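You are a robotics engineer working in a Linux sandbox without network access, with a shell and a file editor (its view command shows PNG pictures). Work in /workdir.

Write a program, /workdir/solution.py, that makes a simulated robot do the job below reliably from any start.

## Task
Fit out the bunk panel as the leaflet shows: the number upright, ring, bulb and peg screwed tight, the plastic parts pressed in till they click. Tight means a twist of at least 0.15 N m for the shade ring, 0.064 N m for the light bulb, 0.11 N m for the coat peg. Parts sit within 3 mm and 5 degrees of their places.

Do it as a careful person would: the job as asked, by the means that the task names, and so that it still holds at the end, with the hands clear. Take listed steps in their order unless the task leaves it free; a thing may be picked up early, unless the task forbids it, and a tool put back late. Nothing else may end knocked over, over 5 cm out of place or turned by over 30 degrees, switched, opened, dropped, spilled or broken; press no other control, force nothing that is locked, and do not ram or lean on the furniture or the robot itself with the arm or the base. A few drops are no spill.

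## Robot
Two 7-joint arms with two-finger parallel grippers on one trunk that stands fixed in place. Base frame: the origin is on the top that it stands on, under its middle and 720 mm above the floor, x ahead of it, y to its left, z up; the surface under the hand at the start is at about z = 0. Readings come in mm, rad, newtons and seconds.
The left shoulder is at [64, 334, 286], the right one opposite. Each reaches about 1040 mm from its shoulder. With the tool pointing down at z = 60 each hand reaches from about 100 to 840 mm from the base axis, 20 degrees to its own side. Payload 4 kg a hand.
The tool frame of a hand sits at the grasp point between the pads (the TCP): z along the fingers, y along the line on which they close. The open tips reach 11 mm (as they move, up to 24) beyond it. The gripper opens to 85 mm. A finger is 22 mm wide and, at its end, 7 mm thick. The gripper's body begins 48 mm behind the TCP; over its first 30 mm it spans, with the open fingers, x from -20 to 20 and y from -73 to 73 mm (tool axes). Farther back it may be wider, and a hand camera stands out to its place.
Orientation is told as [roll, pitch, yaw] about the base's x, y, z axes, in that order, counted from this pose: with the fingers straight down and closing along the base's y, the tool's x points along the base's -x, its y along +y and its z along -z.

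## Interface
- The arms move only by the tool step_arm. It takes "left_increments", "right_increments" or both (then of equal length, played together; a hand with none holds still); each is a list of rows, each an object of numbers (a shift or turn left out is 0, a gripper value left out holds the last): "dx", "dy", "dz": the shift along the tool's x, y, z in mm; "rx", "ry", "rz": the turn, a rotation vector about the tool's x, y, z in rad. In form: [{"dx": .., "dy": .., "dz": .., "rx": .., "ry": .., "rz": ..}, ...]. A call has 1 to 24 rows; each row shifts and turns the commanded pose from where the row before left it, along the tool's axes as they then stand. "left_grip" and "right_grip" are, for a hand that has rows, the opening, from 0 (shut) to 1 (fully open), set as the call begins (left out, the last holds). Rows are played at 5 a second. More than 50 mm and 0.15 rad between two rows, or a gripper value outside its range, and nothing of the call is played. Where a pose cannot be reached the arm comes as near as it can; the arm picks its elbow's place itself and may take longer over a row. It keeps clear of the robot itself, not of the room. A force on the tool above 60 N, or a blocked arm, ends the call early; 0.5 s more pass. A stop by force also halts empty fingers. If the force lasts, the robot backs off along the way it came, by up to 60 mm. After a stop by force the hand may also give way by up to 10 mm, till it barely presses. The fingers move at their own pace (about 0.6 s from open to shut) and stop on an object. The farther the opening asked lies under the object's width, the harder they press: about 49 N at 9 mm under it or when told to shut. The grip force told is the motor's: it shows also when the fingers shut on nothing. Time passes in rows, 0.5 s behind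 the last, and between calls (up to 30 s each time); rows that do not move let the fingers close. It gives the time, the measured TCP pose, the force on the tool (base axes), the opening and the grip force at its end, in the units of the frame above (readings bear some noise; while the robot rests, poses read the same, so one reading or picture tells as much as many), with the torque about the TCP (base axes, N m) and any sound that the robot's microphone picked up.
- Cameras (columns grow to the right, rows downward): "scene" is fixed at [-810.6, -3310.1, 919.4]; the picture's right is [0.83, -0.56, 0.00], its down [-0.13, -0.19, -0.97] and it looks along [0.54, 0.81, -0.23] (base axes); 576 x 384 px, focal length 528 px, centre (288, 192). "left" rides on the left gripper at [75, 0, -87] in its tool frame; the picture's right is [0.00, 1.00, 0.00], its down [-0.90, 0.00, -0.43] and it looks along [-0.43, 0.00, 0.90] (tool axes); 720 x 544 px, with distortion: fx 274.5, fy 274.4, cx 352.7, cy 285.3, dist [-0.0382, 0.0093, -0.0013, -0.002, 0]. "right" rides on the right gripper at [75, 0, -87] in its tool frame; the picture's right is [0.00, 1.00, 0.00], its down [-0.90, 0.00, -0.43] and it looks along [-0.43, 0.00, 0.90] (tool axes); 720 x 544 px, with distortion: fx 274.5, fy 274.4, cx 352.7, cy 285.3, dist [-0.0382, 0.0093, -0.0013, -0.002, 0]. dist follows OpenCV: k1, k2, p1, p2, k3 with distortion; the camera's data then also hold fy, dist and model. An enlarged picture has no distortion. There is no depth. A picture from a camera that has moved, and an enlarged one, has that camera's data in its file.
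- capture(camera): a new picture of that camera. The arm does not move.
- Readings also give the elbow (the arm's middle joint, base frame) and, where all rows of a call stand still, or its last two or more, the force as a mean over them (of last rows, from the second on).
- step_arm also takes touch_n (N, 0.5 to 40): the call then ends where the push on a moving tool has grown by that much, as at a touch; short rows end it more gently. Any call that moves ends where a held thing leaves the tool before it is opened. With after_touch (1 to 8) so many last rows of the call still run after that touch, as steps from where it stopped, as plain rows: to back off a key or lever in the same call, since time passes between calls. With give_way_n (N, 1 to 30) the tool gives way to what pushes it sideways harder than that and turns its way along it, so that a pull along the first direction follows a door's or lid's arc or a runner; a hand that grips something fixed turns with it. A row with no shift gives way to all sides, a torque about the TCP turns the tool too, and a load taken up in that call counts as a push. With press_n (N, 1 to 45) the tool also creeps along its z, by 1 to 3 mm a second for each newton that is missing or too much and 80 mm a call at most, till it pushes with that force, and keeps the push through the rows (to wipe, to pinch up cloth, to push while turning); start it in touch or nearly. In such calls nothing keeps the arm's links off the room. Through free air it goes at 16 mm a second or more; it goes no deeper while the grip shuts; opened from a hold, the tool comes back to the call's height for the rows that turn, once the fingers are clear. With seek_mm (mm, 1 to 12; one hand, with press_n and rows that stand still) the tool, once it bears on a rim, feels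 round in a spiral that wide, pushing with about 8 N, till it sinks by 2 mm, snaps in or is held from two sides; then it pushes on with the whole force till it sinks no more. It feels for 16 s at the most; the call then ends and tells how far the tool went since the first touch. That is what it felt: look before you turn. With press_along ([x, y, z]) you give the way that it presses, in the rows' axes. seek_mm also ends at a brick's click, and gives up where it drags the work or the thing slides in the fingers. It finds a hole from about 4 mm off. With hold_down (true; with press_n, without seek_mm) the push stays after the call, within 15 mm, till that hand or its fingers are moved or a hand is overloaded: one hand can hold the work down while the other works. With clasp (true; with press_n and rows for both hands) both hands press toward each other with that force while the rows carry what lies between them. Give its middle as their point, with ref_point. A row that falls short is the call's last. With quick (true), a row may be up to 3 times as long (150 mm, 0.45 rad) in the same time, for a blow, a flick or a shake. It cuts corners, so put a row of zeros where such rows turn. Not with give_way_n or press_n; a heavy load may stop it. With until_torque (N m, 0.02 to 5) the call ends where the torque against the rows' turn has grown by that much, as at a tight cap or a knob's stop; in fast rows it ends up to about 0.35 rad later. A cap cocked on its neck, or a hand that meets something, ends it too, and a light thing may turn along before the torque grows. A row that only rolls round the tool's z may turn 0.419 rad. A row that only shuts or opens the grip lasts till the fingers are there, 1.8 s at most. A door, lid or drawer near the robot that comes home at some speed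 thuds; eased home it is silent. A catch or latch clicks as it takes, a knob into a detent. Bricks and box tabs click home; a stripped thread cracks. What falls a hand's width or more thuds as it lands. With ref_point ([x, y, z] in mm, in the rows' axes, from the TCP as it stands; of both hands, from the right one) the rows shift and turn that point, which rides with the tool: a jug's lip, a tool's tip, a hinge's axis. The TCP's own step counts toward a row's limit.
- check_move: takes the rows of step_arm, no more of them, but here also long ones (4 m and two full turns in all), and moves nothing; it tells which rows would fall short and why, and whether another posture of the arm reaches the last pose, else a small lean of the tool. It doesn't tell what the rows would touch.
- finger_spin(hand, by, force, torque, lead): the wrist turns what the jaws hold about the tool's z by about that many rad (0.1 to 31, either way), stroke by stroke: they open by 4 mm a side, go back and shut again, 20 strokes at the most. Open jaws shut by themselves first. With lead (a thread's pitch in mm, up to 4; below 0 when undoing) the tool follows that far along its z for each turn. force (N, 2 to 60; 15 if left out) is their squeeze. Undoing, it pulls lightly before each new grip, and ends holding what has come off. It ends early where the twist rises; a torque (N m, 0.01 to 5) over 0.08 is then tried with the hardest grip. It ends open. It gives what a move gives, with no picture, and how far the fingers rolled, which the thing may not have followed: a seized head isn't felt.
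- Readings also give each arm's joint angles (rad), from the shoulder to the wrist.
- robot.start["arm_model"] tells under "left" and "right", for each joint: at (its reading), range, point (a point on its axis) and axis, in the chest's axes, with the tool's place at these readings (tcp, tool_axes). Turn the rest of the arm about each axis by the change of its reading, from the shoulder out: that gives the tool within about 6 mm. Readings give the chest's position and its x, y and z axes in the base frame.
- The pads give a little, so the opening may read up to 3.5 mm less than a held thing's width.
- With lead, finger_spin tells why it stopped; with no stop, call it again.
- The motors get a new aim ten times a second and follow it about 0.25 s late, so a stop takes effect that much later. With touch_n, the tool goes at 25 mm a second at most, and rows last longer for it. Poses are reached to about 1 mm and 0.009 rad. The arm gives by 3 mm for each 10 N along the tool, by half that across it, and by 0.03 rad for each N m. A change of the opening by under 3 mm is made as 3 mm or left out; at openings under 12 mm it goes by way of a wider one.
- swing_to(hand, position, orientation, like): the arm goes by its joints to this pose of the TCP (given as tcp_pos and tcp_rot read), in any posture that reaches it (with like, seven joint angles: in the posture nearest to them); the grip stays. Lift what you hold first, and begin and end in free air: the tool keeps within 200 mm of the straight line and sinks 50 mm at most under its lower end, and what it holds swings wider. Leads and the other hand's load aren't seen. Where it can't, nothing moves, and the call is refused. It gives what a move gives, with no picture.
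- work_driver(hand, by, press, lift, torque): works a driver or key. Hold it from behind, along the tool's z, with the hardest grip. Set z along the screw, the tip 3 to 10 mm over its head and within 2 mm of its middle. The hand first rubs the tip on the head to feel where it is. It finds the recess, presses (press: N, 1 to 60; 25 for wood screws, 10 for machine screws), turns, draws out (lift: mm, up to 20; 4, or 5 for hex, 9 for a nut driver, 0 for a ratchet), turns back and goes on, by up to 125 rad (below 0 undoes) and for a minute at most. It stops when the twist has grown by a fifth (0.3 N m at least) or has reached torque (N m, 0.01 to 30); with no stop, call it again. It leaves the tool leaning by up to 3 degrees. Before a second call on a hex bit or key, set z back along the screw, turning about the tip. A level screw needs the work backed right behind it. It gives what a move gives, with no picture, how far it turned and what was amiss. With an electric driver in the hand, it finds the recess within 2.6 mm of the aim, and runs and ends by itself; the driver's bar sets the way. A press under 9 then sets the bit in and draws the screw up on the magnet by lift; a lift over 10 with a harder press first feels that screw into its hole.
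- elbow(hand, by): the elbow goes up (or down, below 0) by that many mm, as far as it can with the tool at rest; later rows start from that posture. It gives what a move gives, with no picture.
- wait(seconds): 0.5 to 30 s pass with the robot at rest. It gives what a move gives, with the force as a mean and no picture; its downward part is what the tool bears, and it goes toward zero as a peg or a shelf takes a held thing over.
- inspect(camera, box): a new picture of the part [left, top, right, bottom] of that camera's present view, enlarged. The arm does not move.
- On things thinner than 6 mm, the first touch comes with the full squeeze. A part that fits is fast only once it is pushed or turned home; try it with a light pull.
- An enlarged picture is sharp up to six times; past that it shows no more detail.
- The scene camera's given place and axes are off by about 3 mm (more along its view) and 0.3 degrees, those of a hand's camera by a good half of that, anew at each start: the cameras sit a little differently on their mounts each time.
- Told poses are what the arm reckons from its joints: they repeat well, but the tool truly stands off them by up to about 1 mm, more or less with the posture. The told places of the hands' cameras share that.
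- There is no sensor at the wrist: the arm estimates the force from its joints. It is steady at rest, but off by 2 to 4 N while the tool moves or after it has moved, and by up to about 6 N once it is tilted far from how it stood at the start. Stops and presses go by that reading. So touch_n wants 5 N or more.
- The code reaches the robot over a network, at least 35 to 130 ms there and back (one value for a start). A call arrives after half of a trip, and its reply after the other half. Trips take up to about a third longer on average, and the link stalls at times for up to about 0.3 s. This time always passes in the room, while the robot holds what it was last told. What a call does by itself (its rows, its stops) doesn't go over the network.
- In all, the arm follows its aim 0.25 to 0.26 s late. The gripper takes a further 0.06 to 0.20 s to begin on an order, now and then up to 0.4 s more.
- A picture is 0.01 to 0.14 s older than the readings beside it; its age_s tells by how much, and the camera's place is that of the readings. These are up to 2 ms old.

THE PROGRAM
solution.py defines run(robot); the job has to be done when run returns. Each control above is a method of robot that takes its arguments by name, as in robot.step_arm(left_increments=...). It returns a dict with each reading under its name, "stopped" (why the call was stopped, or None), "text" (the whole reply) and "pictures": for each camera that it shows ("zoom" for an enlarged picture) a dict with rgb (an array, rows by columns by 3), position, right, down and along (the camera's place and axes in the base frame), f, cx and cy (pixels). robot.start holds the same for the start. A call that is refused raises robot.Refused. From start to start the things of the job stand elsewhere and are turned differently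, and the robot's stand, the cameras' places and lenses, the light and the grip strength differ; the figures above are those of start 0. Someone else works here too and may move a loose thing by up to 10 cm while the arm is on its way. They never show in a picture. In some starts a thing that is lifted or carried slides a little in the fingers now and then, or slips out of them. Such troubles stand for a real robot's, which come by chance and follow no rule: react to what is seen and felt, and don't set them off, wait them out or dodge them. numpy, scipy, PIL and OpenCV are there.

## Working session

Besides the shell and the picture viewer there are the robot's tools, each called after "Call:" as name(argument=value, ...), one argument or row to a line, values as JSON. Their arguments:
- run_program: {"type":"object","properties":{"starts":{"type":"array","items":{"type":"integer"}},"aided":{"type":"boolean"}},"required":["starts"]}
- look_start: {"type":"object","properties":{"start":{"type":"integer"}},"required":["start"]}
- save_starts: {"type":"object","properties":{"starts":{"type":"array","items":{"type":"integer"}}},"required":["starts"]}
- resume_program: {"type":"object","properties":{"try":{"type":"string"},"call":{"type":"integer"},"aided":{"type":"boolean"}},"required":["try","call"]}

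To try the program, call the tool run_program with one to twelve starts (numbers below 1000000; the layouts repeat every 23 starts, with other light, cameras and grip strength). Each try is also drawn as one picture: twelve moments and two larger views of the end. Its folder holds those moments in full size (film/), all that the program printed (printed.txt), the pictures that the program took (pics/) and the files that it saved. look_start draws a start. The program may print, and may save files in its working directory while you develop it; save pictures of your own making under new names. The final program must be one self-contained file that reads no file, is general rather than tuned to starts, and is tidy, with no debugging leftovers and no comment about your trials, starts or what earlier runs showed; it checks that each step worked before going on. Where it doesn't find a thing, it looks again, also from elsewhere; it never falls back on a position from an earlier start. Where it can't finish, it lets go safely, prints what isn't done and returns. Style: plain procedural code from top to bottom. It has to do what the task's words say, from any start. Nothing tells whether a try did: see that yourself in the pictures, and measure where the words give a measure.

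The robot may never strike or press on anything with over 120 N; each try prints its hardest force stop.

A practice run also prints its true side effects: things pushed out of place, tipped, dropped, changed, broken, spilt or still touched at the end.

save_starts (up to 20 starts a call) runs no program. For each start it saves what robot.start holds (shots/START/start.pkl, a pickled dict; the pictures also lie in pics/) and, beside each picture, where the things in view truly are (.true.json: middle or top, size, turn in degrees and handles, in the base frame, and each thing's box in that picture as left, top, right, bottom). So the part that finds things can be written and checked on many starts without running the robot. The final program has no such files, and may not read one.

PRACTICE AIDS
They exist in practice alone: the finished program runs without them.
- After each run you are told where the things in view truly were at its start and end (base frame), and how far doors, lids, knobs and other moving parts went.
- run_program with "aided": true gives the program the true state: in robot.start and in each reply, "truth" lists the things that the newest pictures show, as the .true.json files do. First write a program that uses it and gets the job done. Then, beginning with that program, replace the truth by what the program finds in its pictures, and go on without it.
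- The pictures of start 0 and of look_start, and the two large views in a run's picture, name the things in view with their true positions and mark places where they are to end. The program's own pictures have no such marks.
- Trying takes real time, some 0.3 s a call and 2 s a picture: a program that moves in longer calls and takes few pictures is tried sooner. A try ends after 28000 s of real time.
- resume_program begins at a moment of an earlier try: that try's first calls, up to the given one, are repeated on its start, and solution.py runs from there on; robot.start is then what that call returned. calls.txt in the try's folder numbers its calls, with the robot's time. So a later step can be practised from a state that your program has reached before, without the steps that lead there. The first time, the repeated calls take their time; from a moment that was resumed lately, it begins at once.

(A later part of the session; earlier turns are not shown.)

```bash
cd /workdir && cat src/c_wfind.py src/d_kin.py
```

```text
# ---------------------------------------------------------------- finding by colour

TABLE_LOW, TABLE_HIGH = np.array([-70, -800]), np.array([760, 850])
TABLE_COLOUR = np.array([160, 195, 220], np.float32) / 255
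HUE_SATURATION_VALUE = {
    "red": ((-20, 12), (0.15, 1), (0.2, 2)), "orange": ((16, 62), (0.4, 1), (0.4, 2)),
    "brown": ((3, 23.5), (0.1, 1), (0.06, 0.78)), "tan": ((15, 36), (0.3, 0.8), (0.3, 1.1)),
    "pine": ((31, 100), (0.1, 0.58), (0.3, 2)), "green": ((120, 165), (0.25, 1), (0.08, 0.8)),
    "teal": ((162, 194), (0.3, 1), (0.12, 1.1)), "blue": ((212, 232), (0.45, 1), (0.2, 2)),
    "black": ((-30, 330), (0, 0.5), (0, 0.42)), "grey": ((-30, 330), (0, 0.19), (0.15, 0.92))}


def on_table(points):
    return bool(np.all((points[..., :2] > TABLE_LOW) & (points[..., :2] < TABLE_HIGH)))


def colour_masks(picture):
    """A mask for each colour, judged against the table nearby so that light and colour cast drop out."""
    rgb = cv2.GaussianBlur(picture.rgb, (0, 0), 0.8) + 1
    red, green, blue = rgb.transpose(2, 0, 1)
    tint = 1 - red / blue
    bluish = (tint > 0.07) & (tint < 0.45) & (green > red) & (green < 1.06 * blue) & (blue > 70)
    if bluish.mean() < 0.01:
        table = TABLE_COLOUR * 255
    else:
        usual = np.median(rgb[bluish], axis=0)
        alike = (bluish & (np.abs(tint / (1 - usual[0] / usual[2]) - 1) < 0.45)).astype(np.float32)[..., None]
        sums = cv2.blur(cv2.blur(np.dstack([rgb * alike, alike]), (61, 61)), (61, 61))
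        table = (sums[..., :3] + 0.05 * usual) / (sums[..., 3:] + 0.05)
    hue, saturation, value = cv2.cvtColor(rgb / table * TABLE_COLOUR, cv2.COLOR_RGB2HSV).transpose(2, 0, 1)
    tones = (hue + 30) % 360 - 30, saturation, value
    masks = {colour: np.all([(tone >= low) & (tone <= high) for tone, (low, high) in zip(tones, limits)], axis=0)
             for colour, limits in HUE_SATURATION_VALUE.items()}
    paleness = 1 - tint / (1 - table[..., 0] / table[..., 2])
    masks["white"] = (paleness > 0.45) & (saturation < 0.2) & (value > 0.8)
    paper = (paleness > 0.6) & (saturation < 0.2) & (value > 0.65)
    masks["paper"] = paper | (masks["pine"] & (cv2.blur(paper.astype(np.float32), (61, 61)) > 0.2))
    masks["table"] = (np.abs(hue - 207) < 18) & (np.abs(saturation - 0.27) < 0.15) & (value > 0.45)
    return masks


def free_view(picture, others):
    """The part of a picture that neither the robot nor these things hide."""
    mask = np.ones(picture.rgb.shape[:2], np.uint8)
    paint_solids(mask, picture, picture.gripper, picture.tool, 0)
    mask = cv2.erode(mask, np.ones((7, 7)))
    for model, pose in [(FIXTURES, np.eye(4)), *others]:
        paint_solids(mask, picture, model.solids, pose, 0)
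    return cv2.erode(mask, np.ones((3, 3))) > 0


def coloured_view(picture, model, free):
    """The model's colour in a picture, at a size that just shows the model's shape."""
    if picture.colours is None:
        picture.colours = colour_masks(picture)
    size = min(1.0, 30 * picture.pose[2, 3] / (picture.f * model.radius))
    coloured, free = (cv2.resize(mask.astype(np.float32), None, fx=size, fy=size, interpolation=cv2.INTER_AREA)
                      for mask in (picture.colours[model.colour] & free, free))
    return SimpleNamespace(pose=picture.pose, f=picture.f * size, centre=(picture.centre + 0.5) * size - 0.5,
                           coloured=coloured, free=free)


def colour_contrast(model, pose, views):
    """How much more of the model's colour there is within its outline than just round it."""
    total, seen = 0.0, 0.0
    for view in views:
        corners = apply(pose, model.corners)
        if ((corners - view.pose[:3, 3]) @ view.pose[:3, 2]).min() < -0.5 * model.radius:
            continue
        pixels = project(view, corners)
        low = np.maximum(pixels.min(axis=0) - 5, 0).astype(int)
        high = np.minimum(pixels.max(axis=0) + 6, view.free.shape[::-1]).astype(int)
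        if np.any(high - low < 8):
            continue
        window = SimpleNamespace(pose=view.pose, f=view.f, centre=view.centre - low)
        inside = np.zeros((high - low)[::-1], np.uint8)
        paint_solids(inside, window, model.solids, pose, 1)
        around = cv2.dilate(inside, np.ones((7, 7))) - inside
        whole = inside.sum()
        for hole in model.holes if pose[2, 2] > 0.9 else ():
            paint(inside, project(window, apply(pose, hole)), 0)
        coloured, free = (image[low[1]:high[1], low[0]:high[0]] for image in (view.coloured, view.free))
        shown = np.vdot(free, inside)
        weight = shown / (inside.sum() + 1) * np.sqrt(whole)
        total += weight * (np.vdot(coloured, inside) / (shown + 1) - np.vdot(coloured, around) / (np.vdot(free, around) + 1))
        seen += weight
    return total / (seen + 5)


def coloured_spots(model, views, height):
    """Places on the table where a view shows a patch of the model's colour, the likeliest first."""
    spots = []
    for view in views:
        patches = cv2.morphologyEx((view.coloured > 0.5).astype(np.uint8), cv2.MORPH_CLOSE, np.ones((3, 3)))
        _, _, stats, middles = cv2.connectedComponentsWithStats(patches)
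        for area, middle in zip(stats[1:, cv2.CC_STAT_AREA], middles[1:]):
            spot = on_level(view, middle, height)
            share = area * (np.linalg.norm(spot - view.pose[:3, 3]) / view.f / model.radius) ** 2
            if area > 15 and 0.08 < share < 9 and on_table(spot):
                spots.append((abs(np.log(share / 1.5)), spot[:2]))
    chosen = []
    for _, spot in sorted(spots, key=lambda entry: entry[0]):
        if all(np.linalg.norm(spot - other) > 0.4 * model.radius for other in chosen):
            chosen.append(spot)
    return chosen[:30]


def climb(model, pose, views, shifts=(X, Y), turns=(Z,)):
    """Shift and turn a model along and about these axes till its outline suits the colours best."""
    best = colour_contrast(model, pose, views)
    for step in model.radius * np.array([0.25, 0.1, 0.04]):
        for _ in range(8):
            moves = [shift(*(sign * step * axis)) for axis in shifts for sign in (-1, 1)]
            moves += [about(apply(pose, model.middle), turn(axis, sign * step / model.radius))
                      for axis in turns for sign in (-1, 1)]
            scores = [colour_contrast(model, change @ pose, views) for change in moves]
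            if max(scores) <= best:
                break
            best, pose = max(scores), moves[np.argmax(scores)] @ pose
    return pose, best


def best_turned(model, rest, spot, views):
    """The model in this rest at this spot, turned or, if it is round, shifted as suits the colours best."""
    span = 2 * np.pi / (model.symmetry if abs(rest[2, 2]) > 0.99 else 1)
    poses = [shift(*spot) @ turn(Z, yaw) @ rest for yaw in np.arange(0, span - 0.01, np.pi / 8)]
    if len(poses) == 1:
        poses += [shift(*step) @ poses[0] for step in circle(0.35 * model.radius, 0, corners=8)]
    return best_of((pose, colour_contrast(model, pose, views)) for pose in poses)


def colour_views(model, pictures, others, level=0.0):
    masked = [(other, pose) for other, pose in others
              if other.colour == model.colour or (other.radius > 130 and (level == 0 or other.colour == "paper"))]
    return [coloured_view(picture, model, free_view(picture, masked)) for picture in pictures]


def leading(entries, count):
    """The pairs of pose and score that score highest."""
    return sorted(entries, key=lambda entry: -entry[1])[:count]


def best_of(entries):
    return leading(entries, 1)[0]


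def search(model, pictures, others, spots=None, level=0.0):
    """Search pictures for a model that rests at this level. Gives its pose, or None, and a score."""
    views, slack = colour_views(model, pictures, others, level), 0.04 * model.radius + 2

    def fitted(guess):
        spread = np.array([slack, slack, 1.0, 0.003, 0.003, 2 * slack / model.radius])
        pose, agreement = measure(model, guess, pictures, spread, others, reach=slack)
        score = colour_contrast(model, pose, views) * agreement * (1.0 if pose[2, 2] > 0.9 else 0.85)
        within = any(outside(other, apply(inverse(place) @ pose, [model.middle])) < 0 for other, place in others)
        return pose, score * on_table(apply(pose, model.corners)) * (0.5 if within else 1.0)

    if spots is None:
        spots = coloured_spots(model, views, level + min(model.middle[2], 25))
    guesses = [best_of(best_turned(model, rest, (*spot, level), views) for rest in model.rests) for spot in spots]
    best = None, 0.0
    for lead, lead_contrast in leading([climb(model, pose, views) for pose, _ in leading(guesses, 8)], 4):
        spot = (*apply(lead, model.middle)[:2], level)
        for rest in model.rests if lead_contrast >= 1.2 * best[1] else ():
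            pose, contrast = climb(model, best_turned(model, rest, spot, views)[0], views)
            quarters = 1 if model.symmetry >= 4 and abs(rest[2, 2]) > 0.99 else 4
            for yaw in np.arange(quarters) * np.pi / 2 if contrast >= 0.6 * lead_contrast else ():
                guess = about(apply(pose, model.middle), turn(Z, yaw)) @ pose
                if colour_contrast(model, guess, views) >= 0.75 * contrast:
                    best = best_of([best, fitted(guess)])
    if best[0] is not None and model.radius > 100:
        slid = [climb(model, shift(*step) @ best[0], views) for step in circle(model.radius / 2, 0, corners=8)]
        best = best_of([best, fitted(best_of(slid)[0])])
    return best


def search_in_space(model, pictures, others, guesses):
    """Search views from several sides for a model that may lie at any height and slant, or near these guesses.

    Gives the likely poses, each with a score.
    """
    views, trials = colour_views(model, pictures, others, level=1.0), []

    def climbed(pose):
        return climb(model, pose, views, (X, Y, Z), (X, Y, Z))

    def fitted(pose):
        for slack in (3.0, 1.5):
            spread = slack * np.r_[np.ones(3), np.full(3, 1.5 / model.radius)]
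            pose, agreement = measure(model, pose, pictures, spread, others, reach=2 * slack)
        return pose, agreement * colour_contrast(model, pose, views)

    for level in (0, 12, 24, 40, 60):
        for spot, rest in product(coloured_spots(model, views, level + min(model.middle[2], 25))[:4], model.rests):
            trials.append(best_turned(model, rest, (*spot, level), views))
    leads = [climbed(pose) for rest in model.rests
             for pose, _ in leading([trial for trial in trials if np.allclose(trial[0][2, :3], rest[2, :3])], 3)]
    found = [fitted(pose) for pose in [pose for pose, _ in leading(leads, 5)] + guesses]
    flips = [pose @ about(model.middle, turn(axis, np.pi)) for pose, _ in leading(found, 2) for axis in (X, Y, Z)]
    return found + [fitted(climbed(pose)[0]) for pose in flips if model.symmetry == 1]

# ---------------------------------------------------------------- the arms

UPPER_ARM, FOREARM, HAND_LENGTH = 420.8, 314.3, 309.5
JOINT_LOW = np.array([-2.9, -2.1, -2.9, 0.45, -2.8, -1.9, -2.75])
JOINT_HIGH = np.array([2.9, 2.1, 2.9, 2.45, 2.8, 1.9, 2.75])
JOINT_STOP = np.array([3.03, 2.18, 3.03, 2.52, 3.03, 2.02, 3.03])


def joint_signs(job, hand):
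    """The arms mirror each other; these signs make every joint turn the same way."""
    s = np.sign(job.arms[hand]["axis"][0][2])
    return np.array([s, 1, -s, 1, -s, 1, -s])


def shoulder(job, hand):
    return np.array([*job.arms[hand]["point"][0][:2], 0.0]) + job.chest


def forward(job, hand, joints):
    """The elbow's place and the tool's pose at these joint angles."""
    a = joints * joint_signs(job, hand)
    elbow = shift(*shoulder(job, hand)) @ turn(Z, a[0]) @ turn(Y, a[1]) @ shift(z=UPPER_ARM)
    wrist = elbow @ turn(Z, a[2]) @ turn(Y, a[3]) @ shift(z=FOREARM)
    return elbow[:3, 3], wrist @ turn(Z, a[4]) @ turn(Y, a[5]) @ turn(Z, a[6] + np.pi) @ shift(z=HAND_LENGTH)


def posture(job, hand, tool, near=None):
    """Joint angles, elbow up, that reach the tool pose well within the joints' ranges, or None.

    Of the wrist's two ways, that is taken which is nearer to the posture `near`, or else less twisted.
    """
    x, y, z = apply(tool, [0, 0, -HAND_LENGTH]) - shoulder(job, hand)
    reach = np.hypot(x, y)
    cosine = (reach ** 2 + z ** 2 - UPPER_ARM ** 2 - FOREARM ** 2) / (2 * UPPER_ARM * FOREARM)
    if abs(cosine) > 1 or reach < 150:
        return None
    heading, bend = np.arctan2(y, x), np.arccos(cosine)
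    lean = np.arctan2(reach, z) - np.arctan2(FOREARM * np.sin(bend), UPPER_ARM + FOREARM * cosine)
    rest = turn(Y, -lean - bend) @ turn(Z, -heading) @ tool
    least, ways = np.arctan(rest[1, 2] * rest[0, 2] / (rest[0, 2] ** 2 + 1e-9)), []
    for twist in (least, wrap(least + np.pi)):
        local = turn(Z, -twist) @ rest
        pitch = np.arctan2(local[0, 2], local[2, 2])
        roll = wrap(np.arctan2(local[1, 0], local[1, 1]) + np.pi)
        joints = np.array([heading, lean, 0, bend, twist, pitch, roll]) * joint_signs(job, hand)
        if np.all((joints > JOINT_LOW) & (joints < JOINT_HIGH)):
            if near is None:
                return joints
            ways.append(joints)
    return min(ways, key=lambda joints: np.linalg.norm(joints - near), default=None)


def follow(job, hand, joints, goal, elbow_up=False):
    """The joint angles that a straight move to this pose leads to, or None if it meets a joint's limit."""
    def offset(joints):
        tool, droop = forward(job, hand, joints)[1], np.clip(joints[2], -0.22, 0.22) - joints[2]
        return np.r_[(goal - tool)[:3, 3] / 300, tool[:3, :3] @ rotation_between(tool, goal), droop * elbow_up]

    for _ in range(30):
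        error = offset(joints)
        if np.linalg.norm(error) < 0.005:
            return joints
        slopes = np.column_stack([error - offset(joints + 1e-3 * e) for e in np.eye(7)]) / 1e-3
        step = slopes.T @ np.linalg.solve(slopes @ slopes.T + 1e-3 * np.eye(7), error)
        joints = joints + step * min(1.0, 0.15 / np.abs(step).max())
        if np.any(np.abs(joints) > JOINT_STOP):
            return None
    return None


def call(job, control, **arguments):
    """Work one of the robot's controls and keep its readings."""
    reply = getattr(job.robot, control)(**arguments)
    job.readings.update(reply)
    if job.at_work in CLICKING and any(sound in str(reply.get("heard")) for sound in ("snap", "click")):
        job.fast.add(job.at_work)
    return reply


def through(reply, hand):
    """Make sure that a move was not stopped."""
    if reply["stopped"]:
        raise Trouble(f"the {hand} arm did not get through ({reply['stopped']})")


def tool_pose(job, hand):
    pose = shift(*job.readings[hand + "_tcp_pos"])
    pose[:3, :3] = Rotation.from_euler("xyz", job.readings[hand + "_tcp_rot"]).as_matrix()
    return pose @ DOWN


def joints_now(job, hand):
    return np.array(job.readings[hand + "_joint angles"])


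def finger_gap(job, hand):
    return job.readings[hand + "_finger_gap"]


def rows_between(start, goal, pace):
    """Rows for a straight move, each at most `pace` mm long."""
    way, rotation = goal[:3, 3] - start[:3, 3], rotation_between(start, goal)
    count = int(max(1, np.ceil(np.linalg.norm(way) / pace), np.ceil(np.linalg.norm(rotation) / 0.12)))
    rows = []
    for i in range(count):
        axes = (start @ turn(rotation, i / count))[:3, :3]
        values = np.r_[axes.T @ way, rotation] / count
        rows.append(dict(zip(("dx", "dy", "dz", "rx", "ry", "rz"), values.tolist())))
    return rows


def play(job, hand, rows, opening=None, **options):
    """Play rows on one hand, with the fingers set to `opening` mm. Gives the last reply."""
    if opening is not None:
        options[hand + "_grip"] = float(np.clip(opening / 85, 0, 1))
    for i in range(0, len(rows), 24):
        reply = call(job, "step_arm", **{hand + "_increments": rows[i:i + 24]}, **options)
        if reply["stopped"]:
            break
    return reply


def move(job, hand, goal, pace=35.0, **options):
    return play(job, hand, rows_between(tool_pose(job, hand), goal, pace), **options)


def set_fingers(job, hand, opening):
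    return play(job, hand, [{}] * 3, opening)


def swing(job, hand, joints):
    """Go by the joints into this posture. Tells whether the robot found a way."""
    goal = forward(job, hand, joints)[1]
    angles = Rotation.from_matrix((goal @ DOWN)[:3, :3]).as_euler("xyz")
    try:
        reply = call(job, "swing_to", hand=hand, position=goal[:3, 3].tolist(), orientation=angles.tolist(),
                     like=joints.tolist())
    except job.robot.Refused:
        return False
    through(reply, hand)
    return True
```

```bash
cd /workdir && cat src/e_travel.py src/f_look.py
```

```text
# ---------------------------------------------------------------- keeping clear

PARKED = {hand: shift(300, side * 565, 330) @ turn(Z, -side * np.pi / 2) @ DOWN for hand, side in zip(HANDS, (1, -1))}


@lru_cache(maxsize=None)
def hand_spheres(*gaps):
    """Spheres (x, y, z, radius) in the tool's frame that cover the hand at each of these openings."""
    half = [(0, 50, -68, 23), (0, 18, -68, 23), (0, 48, -90, 18), (58, 18, -158, 38)]
    half += [(-47, 10, z, 11.5) for z in (-88, -108)]
    for gap in gaps:
        tip, pad = tip_reach(gap), gap / 2
        half += [(x, pad + y, tip - 1, 1) for x in (-10, -3, 3, 10) for y in (1, 6)]
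        half += [(x, pad + 3.5, tip - z, 3.5) for x in (-7.5, 0, 7.5) for z in (5, 12, 19, 26, 34)]
        half += [(0, pad + 8, tip - z, 7.5) for z in (14, 24, 34)]
        half += [(x, pad + 18, tip - 54, 17) for x in (-5, 5)]
    body = [(82, 0, -103, 30), (50, 0, -108, 25), (0, 0, -108, 44)] + [(0, 0, -z, 55) for z in (150, 190, 230, 270)]
    return np.vstack([half, np.array(half) * [1, -1, 1, 1], body])


def carried_spheres(job, hand):
    """Spheres in the tool's frame that cover the hand as it is, with what it holds."""
    spheres = hand_spheres(round(finger_gap(job, hand)))
    if job.held is None or job.held.hand != hand:
        return spheres
    outline = SHAPES[job.held.name].edges[:, 0]
    outline = apply(inverse(job.held.grip), outline[::len(outline) // 150 + 1])
    return np.vstack([spheres, np.column_stack([outline, np.zeros(len(outline))])])


def clearance(job, centres, radii, skip=()):
    """The least room between these spheres and the things on the table, up to 40 mm."""
    least = 40.0
    for model, pose in [(FIXTURES, np.eye(4)), *scenery(job, *skip)]:
        local = (centres - pose[:3, 3]) @ pose[:3, :3]
        near = np.linalg.norm(local - model.middle, axis=1) - radii < model.radius + least
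        if near.any():
            least = min(least, np.min(outside(model, local[near]) - radii[near]))
    return least


def scenery(job, *skip):
    """The models and poses of all the things whose places are known, but for these."""
    return [(SHAPES[name], pose) for name, pose in job.places.items() if name not in skip]


def other_hand(hand):
    return HANDS[1 - HANDS.index(hand)]


def arm_spheres(job, hand, tool, spheres, joints):
    """Centres and radii of spheres that cover the hand at this pose, and the arm behind it."""
    elbow, wrist = forward(job, hand, joints)[0], apply(tool, [0, 0, -HAND_LENGTH])
    arm = np.vstack([np.linspace(shoulder(job, hand), elbow, 7)[3:], np.linspace(elbow, wrist, 6)[1:]])
    return np.vstack([apply(tool, spheres[:, :3]), arm]), np.r_[spheres[:, 3], np.full(len(arm), 60)]


def over_table(tool, spheres):
    return np.min(spheres[:, :3] @ tool[2, :3] - spheres[:, 3]) + tool[2, 3]


def room_at(job, hand, tool, spheres, skip=(), joints=None):
    """The room that hand and arm have with the tool at this pose; below 0 where they don't fit or reach."""
    if joints is None and over_table(tool, spheres) > 1:
        joints = posture(job, hand, tool)
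    if joints is None or over_table(tool, spheres) <= 1:
        return -100.0
    centres, radii = arm_spheres(job, hand, tool, spheres, joints)
    parked, parked_radii = job.parked[other_hand(hand)]
    return min(clearance(job, centres, radii, skip), np.min(cdist(centres, parked) - radii[:, None] - parked_radii))


def straight_way(job, hand, joints, start, goal, spheres, margin=12):
    """The joint angles at the end of a straight move, or None if it isn't clear."""
    last = follow(job, hand, joints, goal)
    if last is None:
        return None
    rooms = [room_at(job, hand, between(start, goal, share), spheres, joints=joints + share * (last - joints))
             for share in np.linspace(0, 1, int(distance(start, goal) / 20 + angle_between(start, goal) / 0.15) + 2)]
    return last if min(rooms) >= min(margin, rooms[0] - 1, rooms[-1] - 1) else None


def sweep(first, last):
    """About how far the hand goes in a swing between these postures."""
    return np.linalg.norm((last - first) * [700, 700, 350, 550, 250, 350, 100])


def swing_room(job, hand, joints, spheres):
    tool = forward(job, hand, joints)[1]
    room = min(room_at(job, hand, tool, spheres, joints=joints), over_table(tool, spheres))
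    return room if np.all((tool[:3, 3] > [*TABLE_LOW - 100, 0]) & (tool[:3, 3] < [*TABLE_HIGH, 520])) else -100.0


def swing_route(job, hand, first, last, spheres, margin, tries):
    """Postures that lead from the first to the last by swings with this much room, or None.

    Where the direct swing isn't clear, random routes are grown from both ends till they meet.
    """
    ends = [(end, max(swing_room(job, hand, end, spheres), 1) - 1) for end in (first, last)]

    def farthest(start, aim):
        share, room, reached = 0.0, 10, start
        while share < 1:
            share = min(1.0, share + max(room, 6) / (sweep(start, aim) + 1))
            joints = start + share * (aim - start)
            room = swing_room(job, hand, joints, spheres)
            if room < min(margin, *(there + 0.04 * sweep(joints, end) for end, there in ends)):
                return reached
            reached = joints
        return aim

    route, trees = [first, last] if farthest(first, last) is last else None, ([[first]], [[last]])
    for i in range(tries if route is None else 0):
        scatter = job.random.normal(size=7) * [0.4, 0.4, 0, 0.4, 0.8, 0.8, 0.5] * job.random.uniform(0.2, 1.5)
        aim = np.clip(first + job.random.beta(0.4, 0.4) * (last - first) + scatter, JOINT_LOW, JOINT_HIGH)
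        for tree in trees[::1 if i % 2 else -1]:
            branch = min(tree, key=lambda branch: sweep(branch[-1], aim))
            aim = farthest(branch[-1], aim)
            if aim is not branch[-1]:
                tree.append(branch + [aim])
        if trees[0][-1][-1] is trees[1][-1][-1]:
            route = trees[0][-1] + trees[1][-1][-2::-1]
            break
    if route is None:
        return None
    short = [0]
    while short[-1] < len(route) - 1:
        short.append(next(k for k in range(len(route) - 1, 0, -1)
                          if k == short[-1] + 1 or farthest(route[short[-1]], route[k]) is route[k]))
    return [route[k] for k in short[1:]]


def swing_along(job, hand, route):
    """Swing through these postures, in arcs gentle enough for the robot to take as they are. Tells whether it did."""
    for joints in route:
        path = np.array([forward(job, hand, on)[1][:3, 3] for on in np.linspace(joints_now(job, hand), joints, 20)])
        bulge = np.linalg.norm(path - np.linspace(path[0], path[-1], len(path)), axis=1).max()
        sag = min(path[0, 2], path[-1, 2]) - path[:, 2].min()
        stages = np.linspace(joints_now(job, hand), joints, int(np.sqrt(max(bulge / 150, sag / 30))) + 2)
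        if not all(swing(job, hand, stage) for stage in stages[1:]):
            return False
    return True


def raised(job, hand, pose, height):
    """The pose lifted to this height, and drawn toward the shoulder if the arm's reach asks for it."""
    pose = shift(z=max(0.0, height - pose[2, 3])) @ pose
    inward = unit((shoulder(job, hand) - apply(pose, [0, 0, -HAND_LENGTH])) * [1, 1, 0])
    for pull in (0, 50, 100, 170, -50):
        if posture(job, hand, shift(*(pull * inward)) @ pose) is not None:
            return shift(*(pull * inward)) @ pose
    return pose


def go(job, hand, goal, **options):
    """A straight move that has to get through."""
    for slack in (0.2, 2.0):
        if distance(tool_pose(job, hand), goal) > slack or angle_between(tool_pose(job, hand), goal) > slack / 70:
            through(move(job, hand, goal, **options), hand)
    if distance(tool_pose(job, hand), goal) > 8:
        raise Trouble(f"the {hand} arm did not get there")


def lowest(job, hand, tool, spheres, margin):
    """The least height at which the tool, turned as it is, has this much room at its place."""
    tool = shift(z=margin - over_table(tool, spheres)) @ tool
    while tool[2, 3] < 420:
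        lack = margin - room_at(job, hand, tool, spheres)
        if lack < 1:
            return tool[2, 3]
        tool = shift(z=np.clip(lack, 8, 60)) @ tool
    return np.inf


def low_way(job, hand, goal, spheres, margin):
    """Tool poses that lead round things, or just over them, to the goal. None if there is no such way."""
    start, joints = tool_pose(job, hand), joints_now(job, hand)
    last, way = posture(job, hand, goal, joints), (goal[:3, 3] - start[:3, 3]) * [1, 1, 0]
    count = int(max(np.linalg.norm(way) / 25, np.abs(last - joints).max() / 0.13)) + 2
    lanes = np.arange(-6, 7)
    poses = np.empty((count, len(lanes), 4, 4))
    for i, share in enumerate(np.linspace(0, 1, count)):
        turned = start if i == 0 else goal if i == count - 1 else forward(job, hand, joints + share * (last - joints))[1]
        for k, lane in enumerate(lanes):
            poses[i, k] = turned
            poses[i, k, :3, 3] = start[:3, 3] + share * way + 30 * lane * unit(np.cross(Z, way))
            in_reach = abs(lane) <= min(i, count - 1 - i)
            poses[i, k, 2, 3] = lowest(job, hand, poses[i, k], spheres, margin) if in_reach else np.inf
    change = np.abs(lanes[:, None] - lanes)
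    change = np.where(change > 1, np.inf, 12.0 * change)
    totals = [poses[0, :, 2, 3]]
    for heights in poses[1:, :, 2, 3]:
        totals.append(heights + (totals[-1] + change).min(axis=1))
    if totals[-1].min() == np.inf:
        return None
    chosen = [totals[-1].argmin()]
    for total in totals[-2::-1]:
        chosen.insert(0, (total + change[chosen[0]]).argmin())
    path, steps = poses[np.arange(count), chosen], np.abs(np.arange(count)[:, None] - np.arange(count))
    path[:, 2, 3] = (np.maximum(path[:, 2, 3], np.r_[start[2, 3], np.zeros(count - 2), goal[2, 3]])
                     - 25 * np.maximum(steps - 1, 0)).max(axis=1)
    return path


def creep(job, hand, goal, margin=14):
    """Bring the tool to a pose by a low way with this much room. Tells whether there was one.

    The elbow drifts aside as the tool turns, so the way is split into legs and the elbow raised between them.
    """
    spheres, joints = carried_spheres(job, hand), joints_now(job, hand)
    path, legs = low_way(job, hand, goal, spheres, margin), [[]]
    if path is None or straight_way(job, hand, joints, tool_pose(job, hand), path[0], spheres, 3) is None:
        return False
    for pose in path:
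        joints = follow(job, hand, joints, pose)
        if joints is None or room_at(job, hand, pose, spheres, joints=joints) < margin / 2:
            return False
        legs[-1].append(pose)
        upright = follow(job, hand, joints, pose, elbow_up=True) if abs(joints[2]) > 0.4 else None
        if upright is not None:
            joints = upright
            legs.append([])
    if straight_way(job, hand, joints, path[-1], goal, spheres, 3) is None:
        return False
    legs[-1].append(goal)
    for leg in legs:
        if leg is not legs[0]:
            through(call(job, "elbow", hand=hand, by=300), hand)
        steps = zip([tool_pose(job, hand), *leg], leg)
        through(play(job, hand, [row for a, b in steps for row in rows_between(a, b, 36)]), hand)
    go(job, hand, goal)
    return True


def fly(job, hand, goal, height, margin=18, tries=0):
    """Rise toward this height, swing over with this much room and come down to a pose. Tells whether there was a way."""
    spheres = carried_spheres(job, hand)

    def highest(pose, joints):
        for level in np.arange(height, pose[2, 3], -30):
            up = raised(job, hand, pose, level)
            there = straight_way(job, hand, joints, pose, up, spheres)
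            if there is not None and room_at(job, hand, up, spheres, joints=there) > margin:
                return up, there
        return pose, joints

    up, first = highest(tool_pose(job, hand), joints_now(job, hand))
    _, last = highest(goal, posture(job, hand, goal, first if job.held else None))
    route = swing_route(job, hand, first, last, spheres, margin, tries)
    if route is None:
        return False
    go(job, hand, up)
    if not swing_along(job, hand, route):
        return False
    go(job, hand, goal)
    return True


def travel(job, hand, goal):
    """Bring the tool to this pose by a clear way, with the other arm parked. A held part is carried low."""
    other = other_hand(hand)
    if goal is not PARKED[hand] and distance(tool_pose(job, other), PARKED[other]) > 20:
        travel(job, other, PARKED[other])
    start, joints, laden = tool_pose(job, hand), joints_now(job, hand), job.held is not None and job.held.hand == hand
    wanted = posture(job, hand, goal, joints if laden else None)
    if wanted is None:
        raise Trouble(f"the {hand} arm does not reach")
    if np.abs(wanted - joints).max() < 1.0 and not (laden and distance(start, goal) > 40):
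        last = straight_way(job, hand, joints, start, goal, carried_spheres(job, hand))
        if last is not None and (laden or np.abs(wanted - last).max() < 0.3):
            return go(job, hand, goal)
    if not (laden and creep(job, hand, goal)
            or any(fly(job, hand, goal, height) for height in (0, 70, 100, 130, 170, 220, 280, 340))
            or any(fly(job, hand, goal, height, margin, 600) for height, margin in ((130, 18), (100, 12), (0, 7)))
            or creep(job, hand, goal)):
        raise Trouble(f"no clear way for the {hand} arm")


# ---------------------------------------------------------------- looking round

FOUND, SURE = 0.1, 0.25
IN_BLOCK = {"ledge": shift(0, 50, 4), BRACKETS[0]: shift(-70, -42, 4), BRACKETS[1]: shift(10, -42, 4)}
STEADY = np.array([3, 3, 1.0, 0.003, 0.003, 0.03])


def sight_line(heading, elevation):
    return np.array([np.cos(heading) * np.cos(elevation), np.sin(heading) * np.cos(elevation), np.sin(elevation)])


def viewpoints(job, name, point, directions, span, hands=HANDS):
    """New hands and tool poses that see a thing at this point from `span` mm off, the best first."""
    options, around = [], point + circle(18, 0, corners=6)
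    for rank, direction in enumerate(directions):
        eye = point + span * direction
        blocked = np.any([hidden(eye, around, model.solids, pose, 0.0)
                          for model, pose in [(FIXTURES, np.eye(4)), *scenery(job, name)]], axis=0).mean()
        facing = shift(*eye) @ turn(np.cross(Z, direction), 1 / np.sinc(np.arccos(direction[2]) / np.pi))
        for hand, roll in product(hands, np.radians(np.arange(0, 360, 30))):
            tool = facing @ turn(Z, roll) @ DOWN @ shift(*-job.mount[hand][:3, 3])
            if room_at(job, hand, tool, hand_spheres(85)) > 25:
                effort = np.abs(posture(job, hand, tool) - joints_now(job, hand)) @ [3, 2, 1, 2, 1, 1, 0.5]
                same = any(np.linalg.norm(earlier - eye) < 0.37 * span for earlier in job.eyes[-2:])
                options.append((effort + 0.3 * rank + 25 * blocked + 20 * same, hand, tool))
    return [option[1:] for option in sorted(options, key=lambda option: option[0])]


def look_at(job, name, point, directions, span, margin):
    """A picture of what lies within `margin` mm of a point, from one of these directions."""
    for hand, tool in viewpoints(job, name, point, directions, span)[:1]:
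        travel(job, hand, tool)
        return take_picture(job, hand, point[None], margin)
    raise Trouble(f"no place to look at the {name} from")


def survey(job, x=300):
    """Pictures of the whole table."""
    pictures = []
    for hand in HANDS:
        for y in (45, 305, 565):
            tool = PARKED[hand].copy()
            tool[:2, 3] = x, np.sign(tool[1, 3]) * y
            if room_at(job, hand, tool, hand_spheres(85)) > 25:
                travel(job, hand, tool)
                pictures.append(take_picture(job, hand))
    return pictures


def sighting(job, picture):
    """Points on the panel's edges and the pixels at which a picture shows them, or None."""
    panel, others, spread = SHAPES["panel"], scenery(job, "panel"), np.array([4, 4, 3, 0.01, 0.01, 0.01])
    guesses = [shift(*offset) @ job.places["panel"] for offset in (0 * X, 7 * X, -7 * X, 7 * Y, -7 * Y)]
    pose, agreement = best_of(measure(panel, guess, [picture], spread, others, reach=7.0) for guess in guesses)
    points = visible_edges(panel, pose, picture, others)[0][::4]
    if agreement < 0.65 or len(points) < 60:
        return None
    return SimpleNamespace(picture=picture, points=points, pixels=project(picture, apply(pose, points)),
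                           noise=0.3 * np.sqrt(len(points)) * picture.f / 250)


def calibrate(job, pictures):
    """Work out how the hands' cameras sit on their mounts, from views of the panel."""
    sightings, rough = list(filter(None, (sighting(job, picture) for picture in pictures))), job.places["panel"]

    def poses(values):
        errors = {hand: nudge(step * [1.5, 1.5, 1.5, 0.003, 0.003, 0.003])
                  for hand, step in zip(HANDS, values[:12].reshape(2, 6))}
        return errors, shift(*(rough[:2, 3] + values[12:14])) @ turn(Z, heading_of(rough) + values[14] / 100)

    def misfit(values):
        errors, panel = poses(values)
        misses = [values[:12], 0.1 * values[12:]]
        for seen in sightings:
            view = SimpleNamespace(pose=seen.picture.told @ errors[seen.picture.hand], f=seen.picture.f,
                                   centre=seen.picture.centre)
            misses.append((project(view, apply(panel, seen.points)) - seen.pixels).ravel() / seen.noise)
        return np.concatenate(misses)

    job.camera_error, job.places["panel"] = poses(least_squares(misfit, np.zeros(15)).x)
    for picture in pictures:
        picture.pose = picture.told @ job.camera_error[picture.hand]


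def calibration_views(job, hand):
    """Two pictures of the panel with the hand turned round in between."""
    directions = [Z] + [sight_line(heading, 1.3) for heading in (np.pi, np.pi / 2, -np.pi / 2)]
    tools = [tool for _, tool in viewpoints(job, "panel", job.places["panel"][:3, 3], directions, 280, [hand])]
    pictures = []
    for tool in tools[:1] + [tool for tool in tools if angle_between(tool, tools[0]) > 2.5][:1]:
        travel(job, hand, tool)
        pictures.append(take_picture(job, hand, apply(job.places["panel"], SHAPES["panel"].corners)))
    return pictures


def free_spots(pictures):
    """Points where these pictures show bare table all round."""
    spots = []
    for x in range(160, 560, 60):
        for y in range(-600, 601, 60):
            for picture in pictures:
                pixels = project(picture, np.vstack([circle(radius, 0, x, y) for radius in (25, 50)])).astype(int)
                if np.all((pixels >= 0) & (pixels < picture.rgb.shape[1::-1])) and \
                        picture.colours["table"][pixels[:, 1], pixels[:, 0]].mean() > 0.9:
                    spots.append((x, y))
                    break
    return spots


def nearest_twin(name, pose, like):
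    """Of the poses that look the same as this one, the nearest to `like`."""
    symmetry = SHAPES[name].symmetry
    twins = [pose @ turn(Z, 2 * np.pi * i / symmetry) for i in range(symmetry)]
    if name in MODULES:
        twins += [twin @ END_FOR_END for twin in twins]
    return min(twins, key=lambda twin: angle_between(twin, like))


def confirmed(job, name, pose, pictures):
    """The pose measured anew if these pictures show the thing about there, else None."""
    model, others = SHAPES[name], scenery(job, name)
    pose, agreement = measure(model, pose, pictures, STEADY, others)
    contrast = colour_contrast(model, pose, colour_views(model, pictures, others, level=1.0))
    return pose if agreement + min(contrast, 0.3) > 0.65 else None


def locate(job, name, pictures):
    """Search pictures for a thing and note its place. Tells whether it was found."""
    pose = None
    if name in IN_BLOCK and "block" in job.places:
        pose = confirmed(job, name, job.places["block"] @ IN_BLOCK[name], pictures)
    if pose is None:
        spots = list(product(range(150, 700, 100), range(-500, 501, 100))) if name == "leaflet" else None
        pose, score = search(SHAPES[name], pictures, scenery(job, name), spots)
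        if score < FOUND:
            return False
    job.places[name] = pose
    return True


def stock_block(job, pictures):
    """See which way round the block stands, and note the parts in its slots."""
    views = colour_views(SHAPES["ledge"], pictures, scenery(job), level=1.0)
    job.places["block"] = max((job.places["block"] @ turn(Z, yaw) for yaw in (0, np.pi)),
                              key=lambda side: colour_contrast(SHAPES["ledge"], side @ IN_BLOCK["ledge"], views))
    for name, slot in IN_BLOCK.items():
        pose = confirmed(job, name, job.places["block"] @ slot, pictures)
        job.places[name] = job.places["block"] @ slot if pose is None else pose


def first_look(job):
    """Park both arms, survey the table, calibrate the cameras and find everything."""
    for hand in sorted(HANDS, key=lambda hand: -abs(tool_pose(job, hand)[1, 3])):
        go(job, hand, raised(job, hand, tool_pose(job, hand), 340))
        travel(job, hand, PARKED[hand])
    pictures = []
    for x in (300, 230, 370):
        pictures += survey(job, x)
        if all([locate(job, name, pictures) for name in ("leaflet", "panel", "block")][:2]):
            break
    else:
        raise Trouble("the panel was not found")
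    for hand in HANDS:
        pictures += calibration_views(job, hand)
    for _ in range(2):
        calibrate(job, pictures)
    if locate(job, "block", pictures):
        stock_block(job, pictures)
    for name in SHAPES:
        if name not in job.places:
            locate(job, name, pictures)
    job.spots = free_spots(pictures)


# ---------------------------------------------------------------- reading marks

def face_shades(picture, pose, points):
    pixels = project(picture, apply(pose, points)).astype(np.float32)
    return cv2.remap(cv2.GaussianBlur(picture.rgb, (0, 0), 1.0), pixels, None, cv2.INTER_LINEAR)


def face_grid(half_x, half_y, z):
    x, y = np.meshgrid(np.arange(-half_x, half_x + 0.1, 0.5), np.arange(-half_y, half_y + 0.1, 0.5))
    return np.dstack([x, y, np.full(x.shape, z)])


def turned_by_number(pose, picture):
    """The tile's pose with its y pointing up the number, or None if the number can't be read."""
    grid = face_grid(15, 15, 23)
    figure = np.zeros(grid.shape[:2], np.float32)
    cv2.fillPoly(figure, [np.rint(2 * SEVEN[:, :2] + 30).astype(np.int32)], 1)
    poses = [pose @ turn(Z, i * np.pi / 2) for i in range(4)]
    likeness = [np.corrcoef(face_shades(picture, p, grid)[..., 1].ravel(), figure.ravel())[0, 1] for p in poses]
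    return poses[np.argmax(likeness)] if max(likeness) > 0.6 else None


def turned_by_face(pose, picture):
    """The module's pose with its z toward the marked end, or None if neither end shows well."""
    for end in (pose, pose @ END_FOR_END):
        if unit(picture.pose[:3, 3] - apply(end, 30 * Z)) @ end[:3, 2] > 0.45:
            shades = np.log(face_shades(picture, end, face_grid(7, 11, 30)) + 25)
            shades -= cv2.GaussianBlur(shades, (0, 0), 5)
            roughness = np.percentile(np.abs(shades).max(axis=2), 97)
            return end if roughness > 0.4 else end @ END_FOR_END
    return None


def leaning_in_stand(job, pose, picture):
    """The bulb's pose with the globe where it is and, if the stand is under it, the cap in the stand's hole."""
    stand, agreement = measure(SHAPES["stand"], job.places["stand"], [picture], STEADY, scenery(job, "stand"))
    globe = apply(pose, GLOBE_AT)
    axis = unit(globe - apply(stand if agreement > 0.55 else job.places["stand"], 14.5 * Z))
    return about(globe, turn(np.cross(pose[:3, 2], axis))) @ pose if axis[2] > 0.95 else pose


def turned_by_plug(pose, picture):
    """The upright holder's pose turned as its square plug is, or None if the plug doesn't show well."""
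    def sharpness(pose):
        points, normals, _ = visible_edges(SHAPES["holder"], pose, picture, ())
        low = points[:, 2] < 13
        pixels = project(picture, apply(pose, points[low]))
        strength = edge_strength(picture, pixels, normals[low], np.arange(-1.0, 2.0)).max(axis=1) if low.any() else 0
        return np.sum(strength / (strength + 15)) / (low.sum() + 3)

    poses = [pose @ turn(Z, yaw) for yaw in np.radians(np.arange(-45, 45))]
    scores = np.convolve(np.tile([sharpness(p) for p in poses], 3), np.hanning(7) / 3, "same")[90:180]
    return poses[scores.argmax()] if scores.max() > np.median(scores) + 0.12 else None
```

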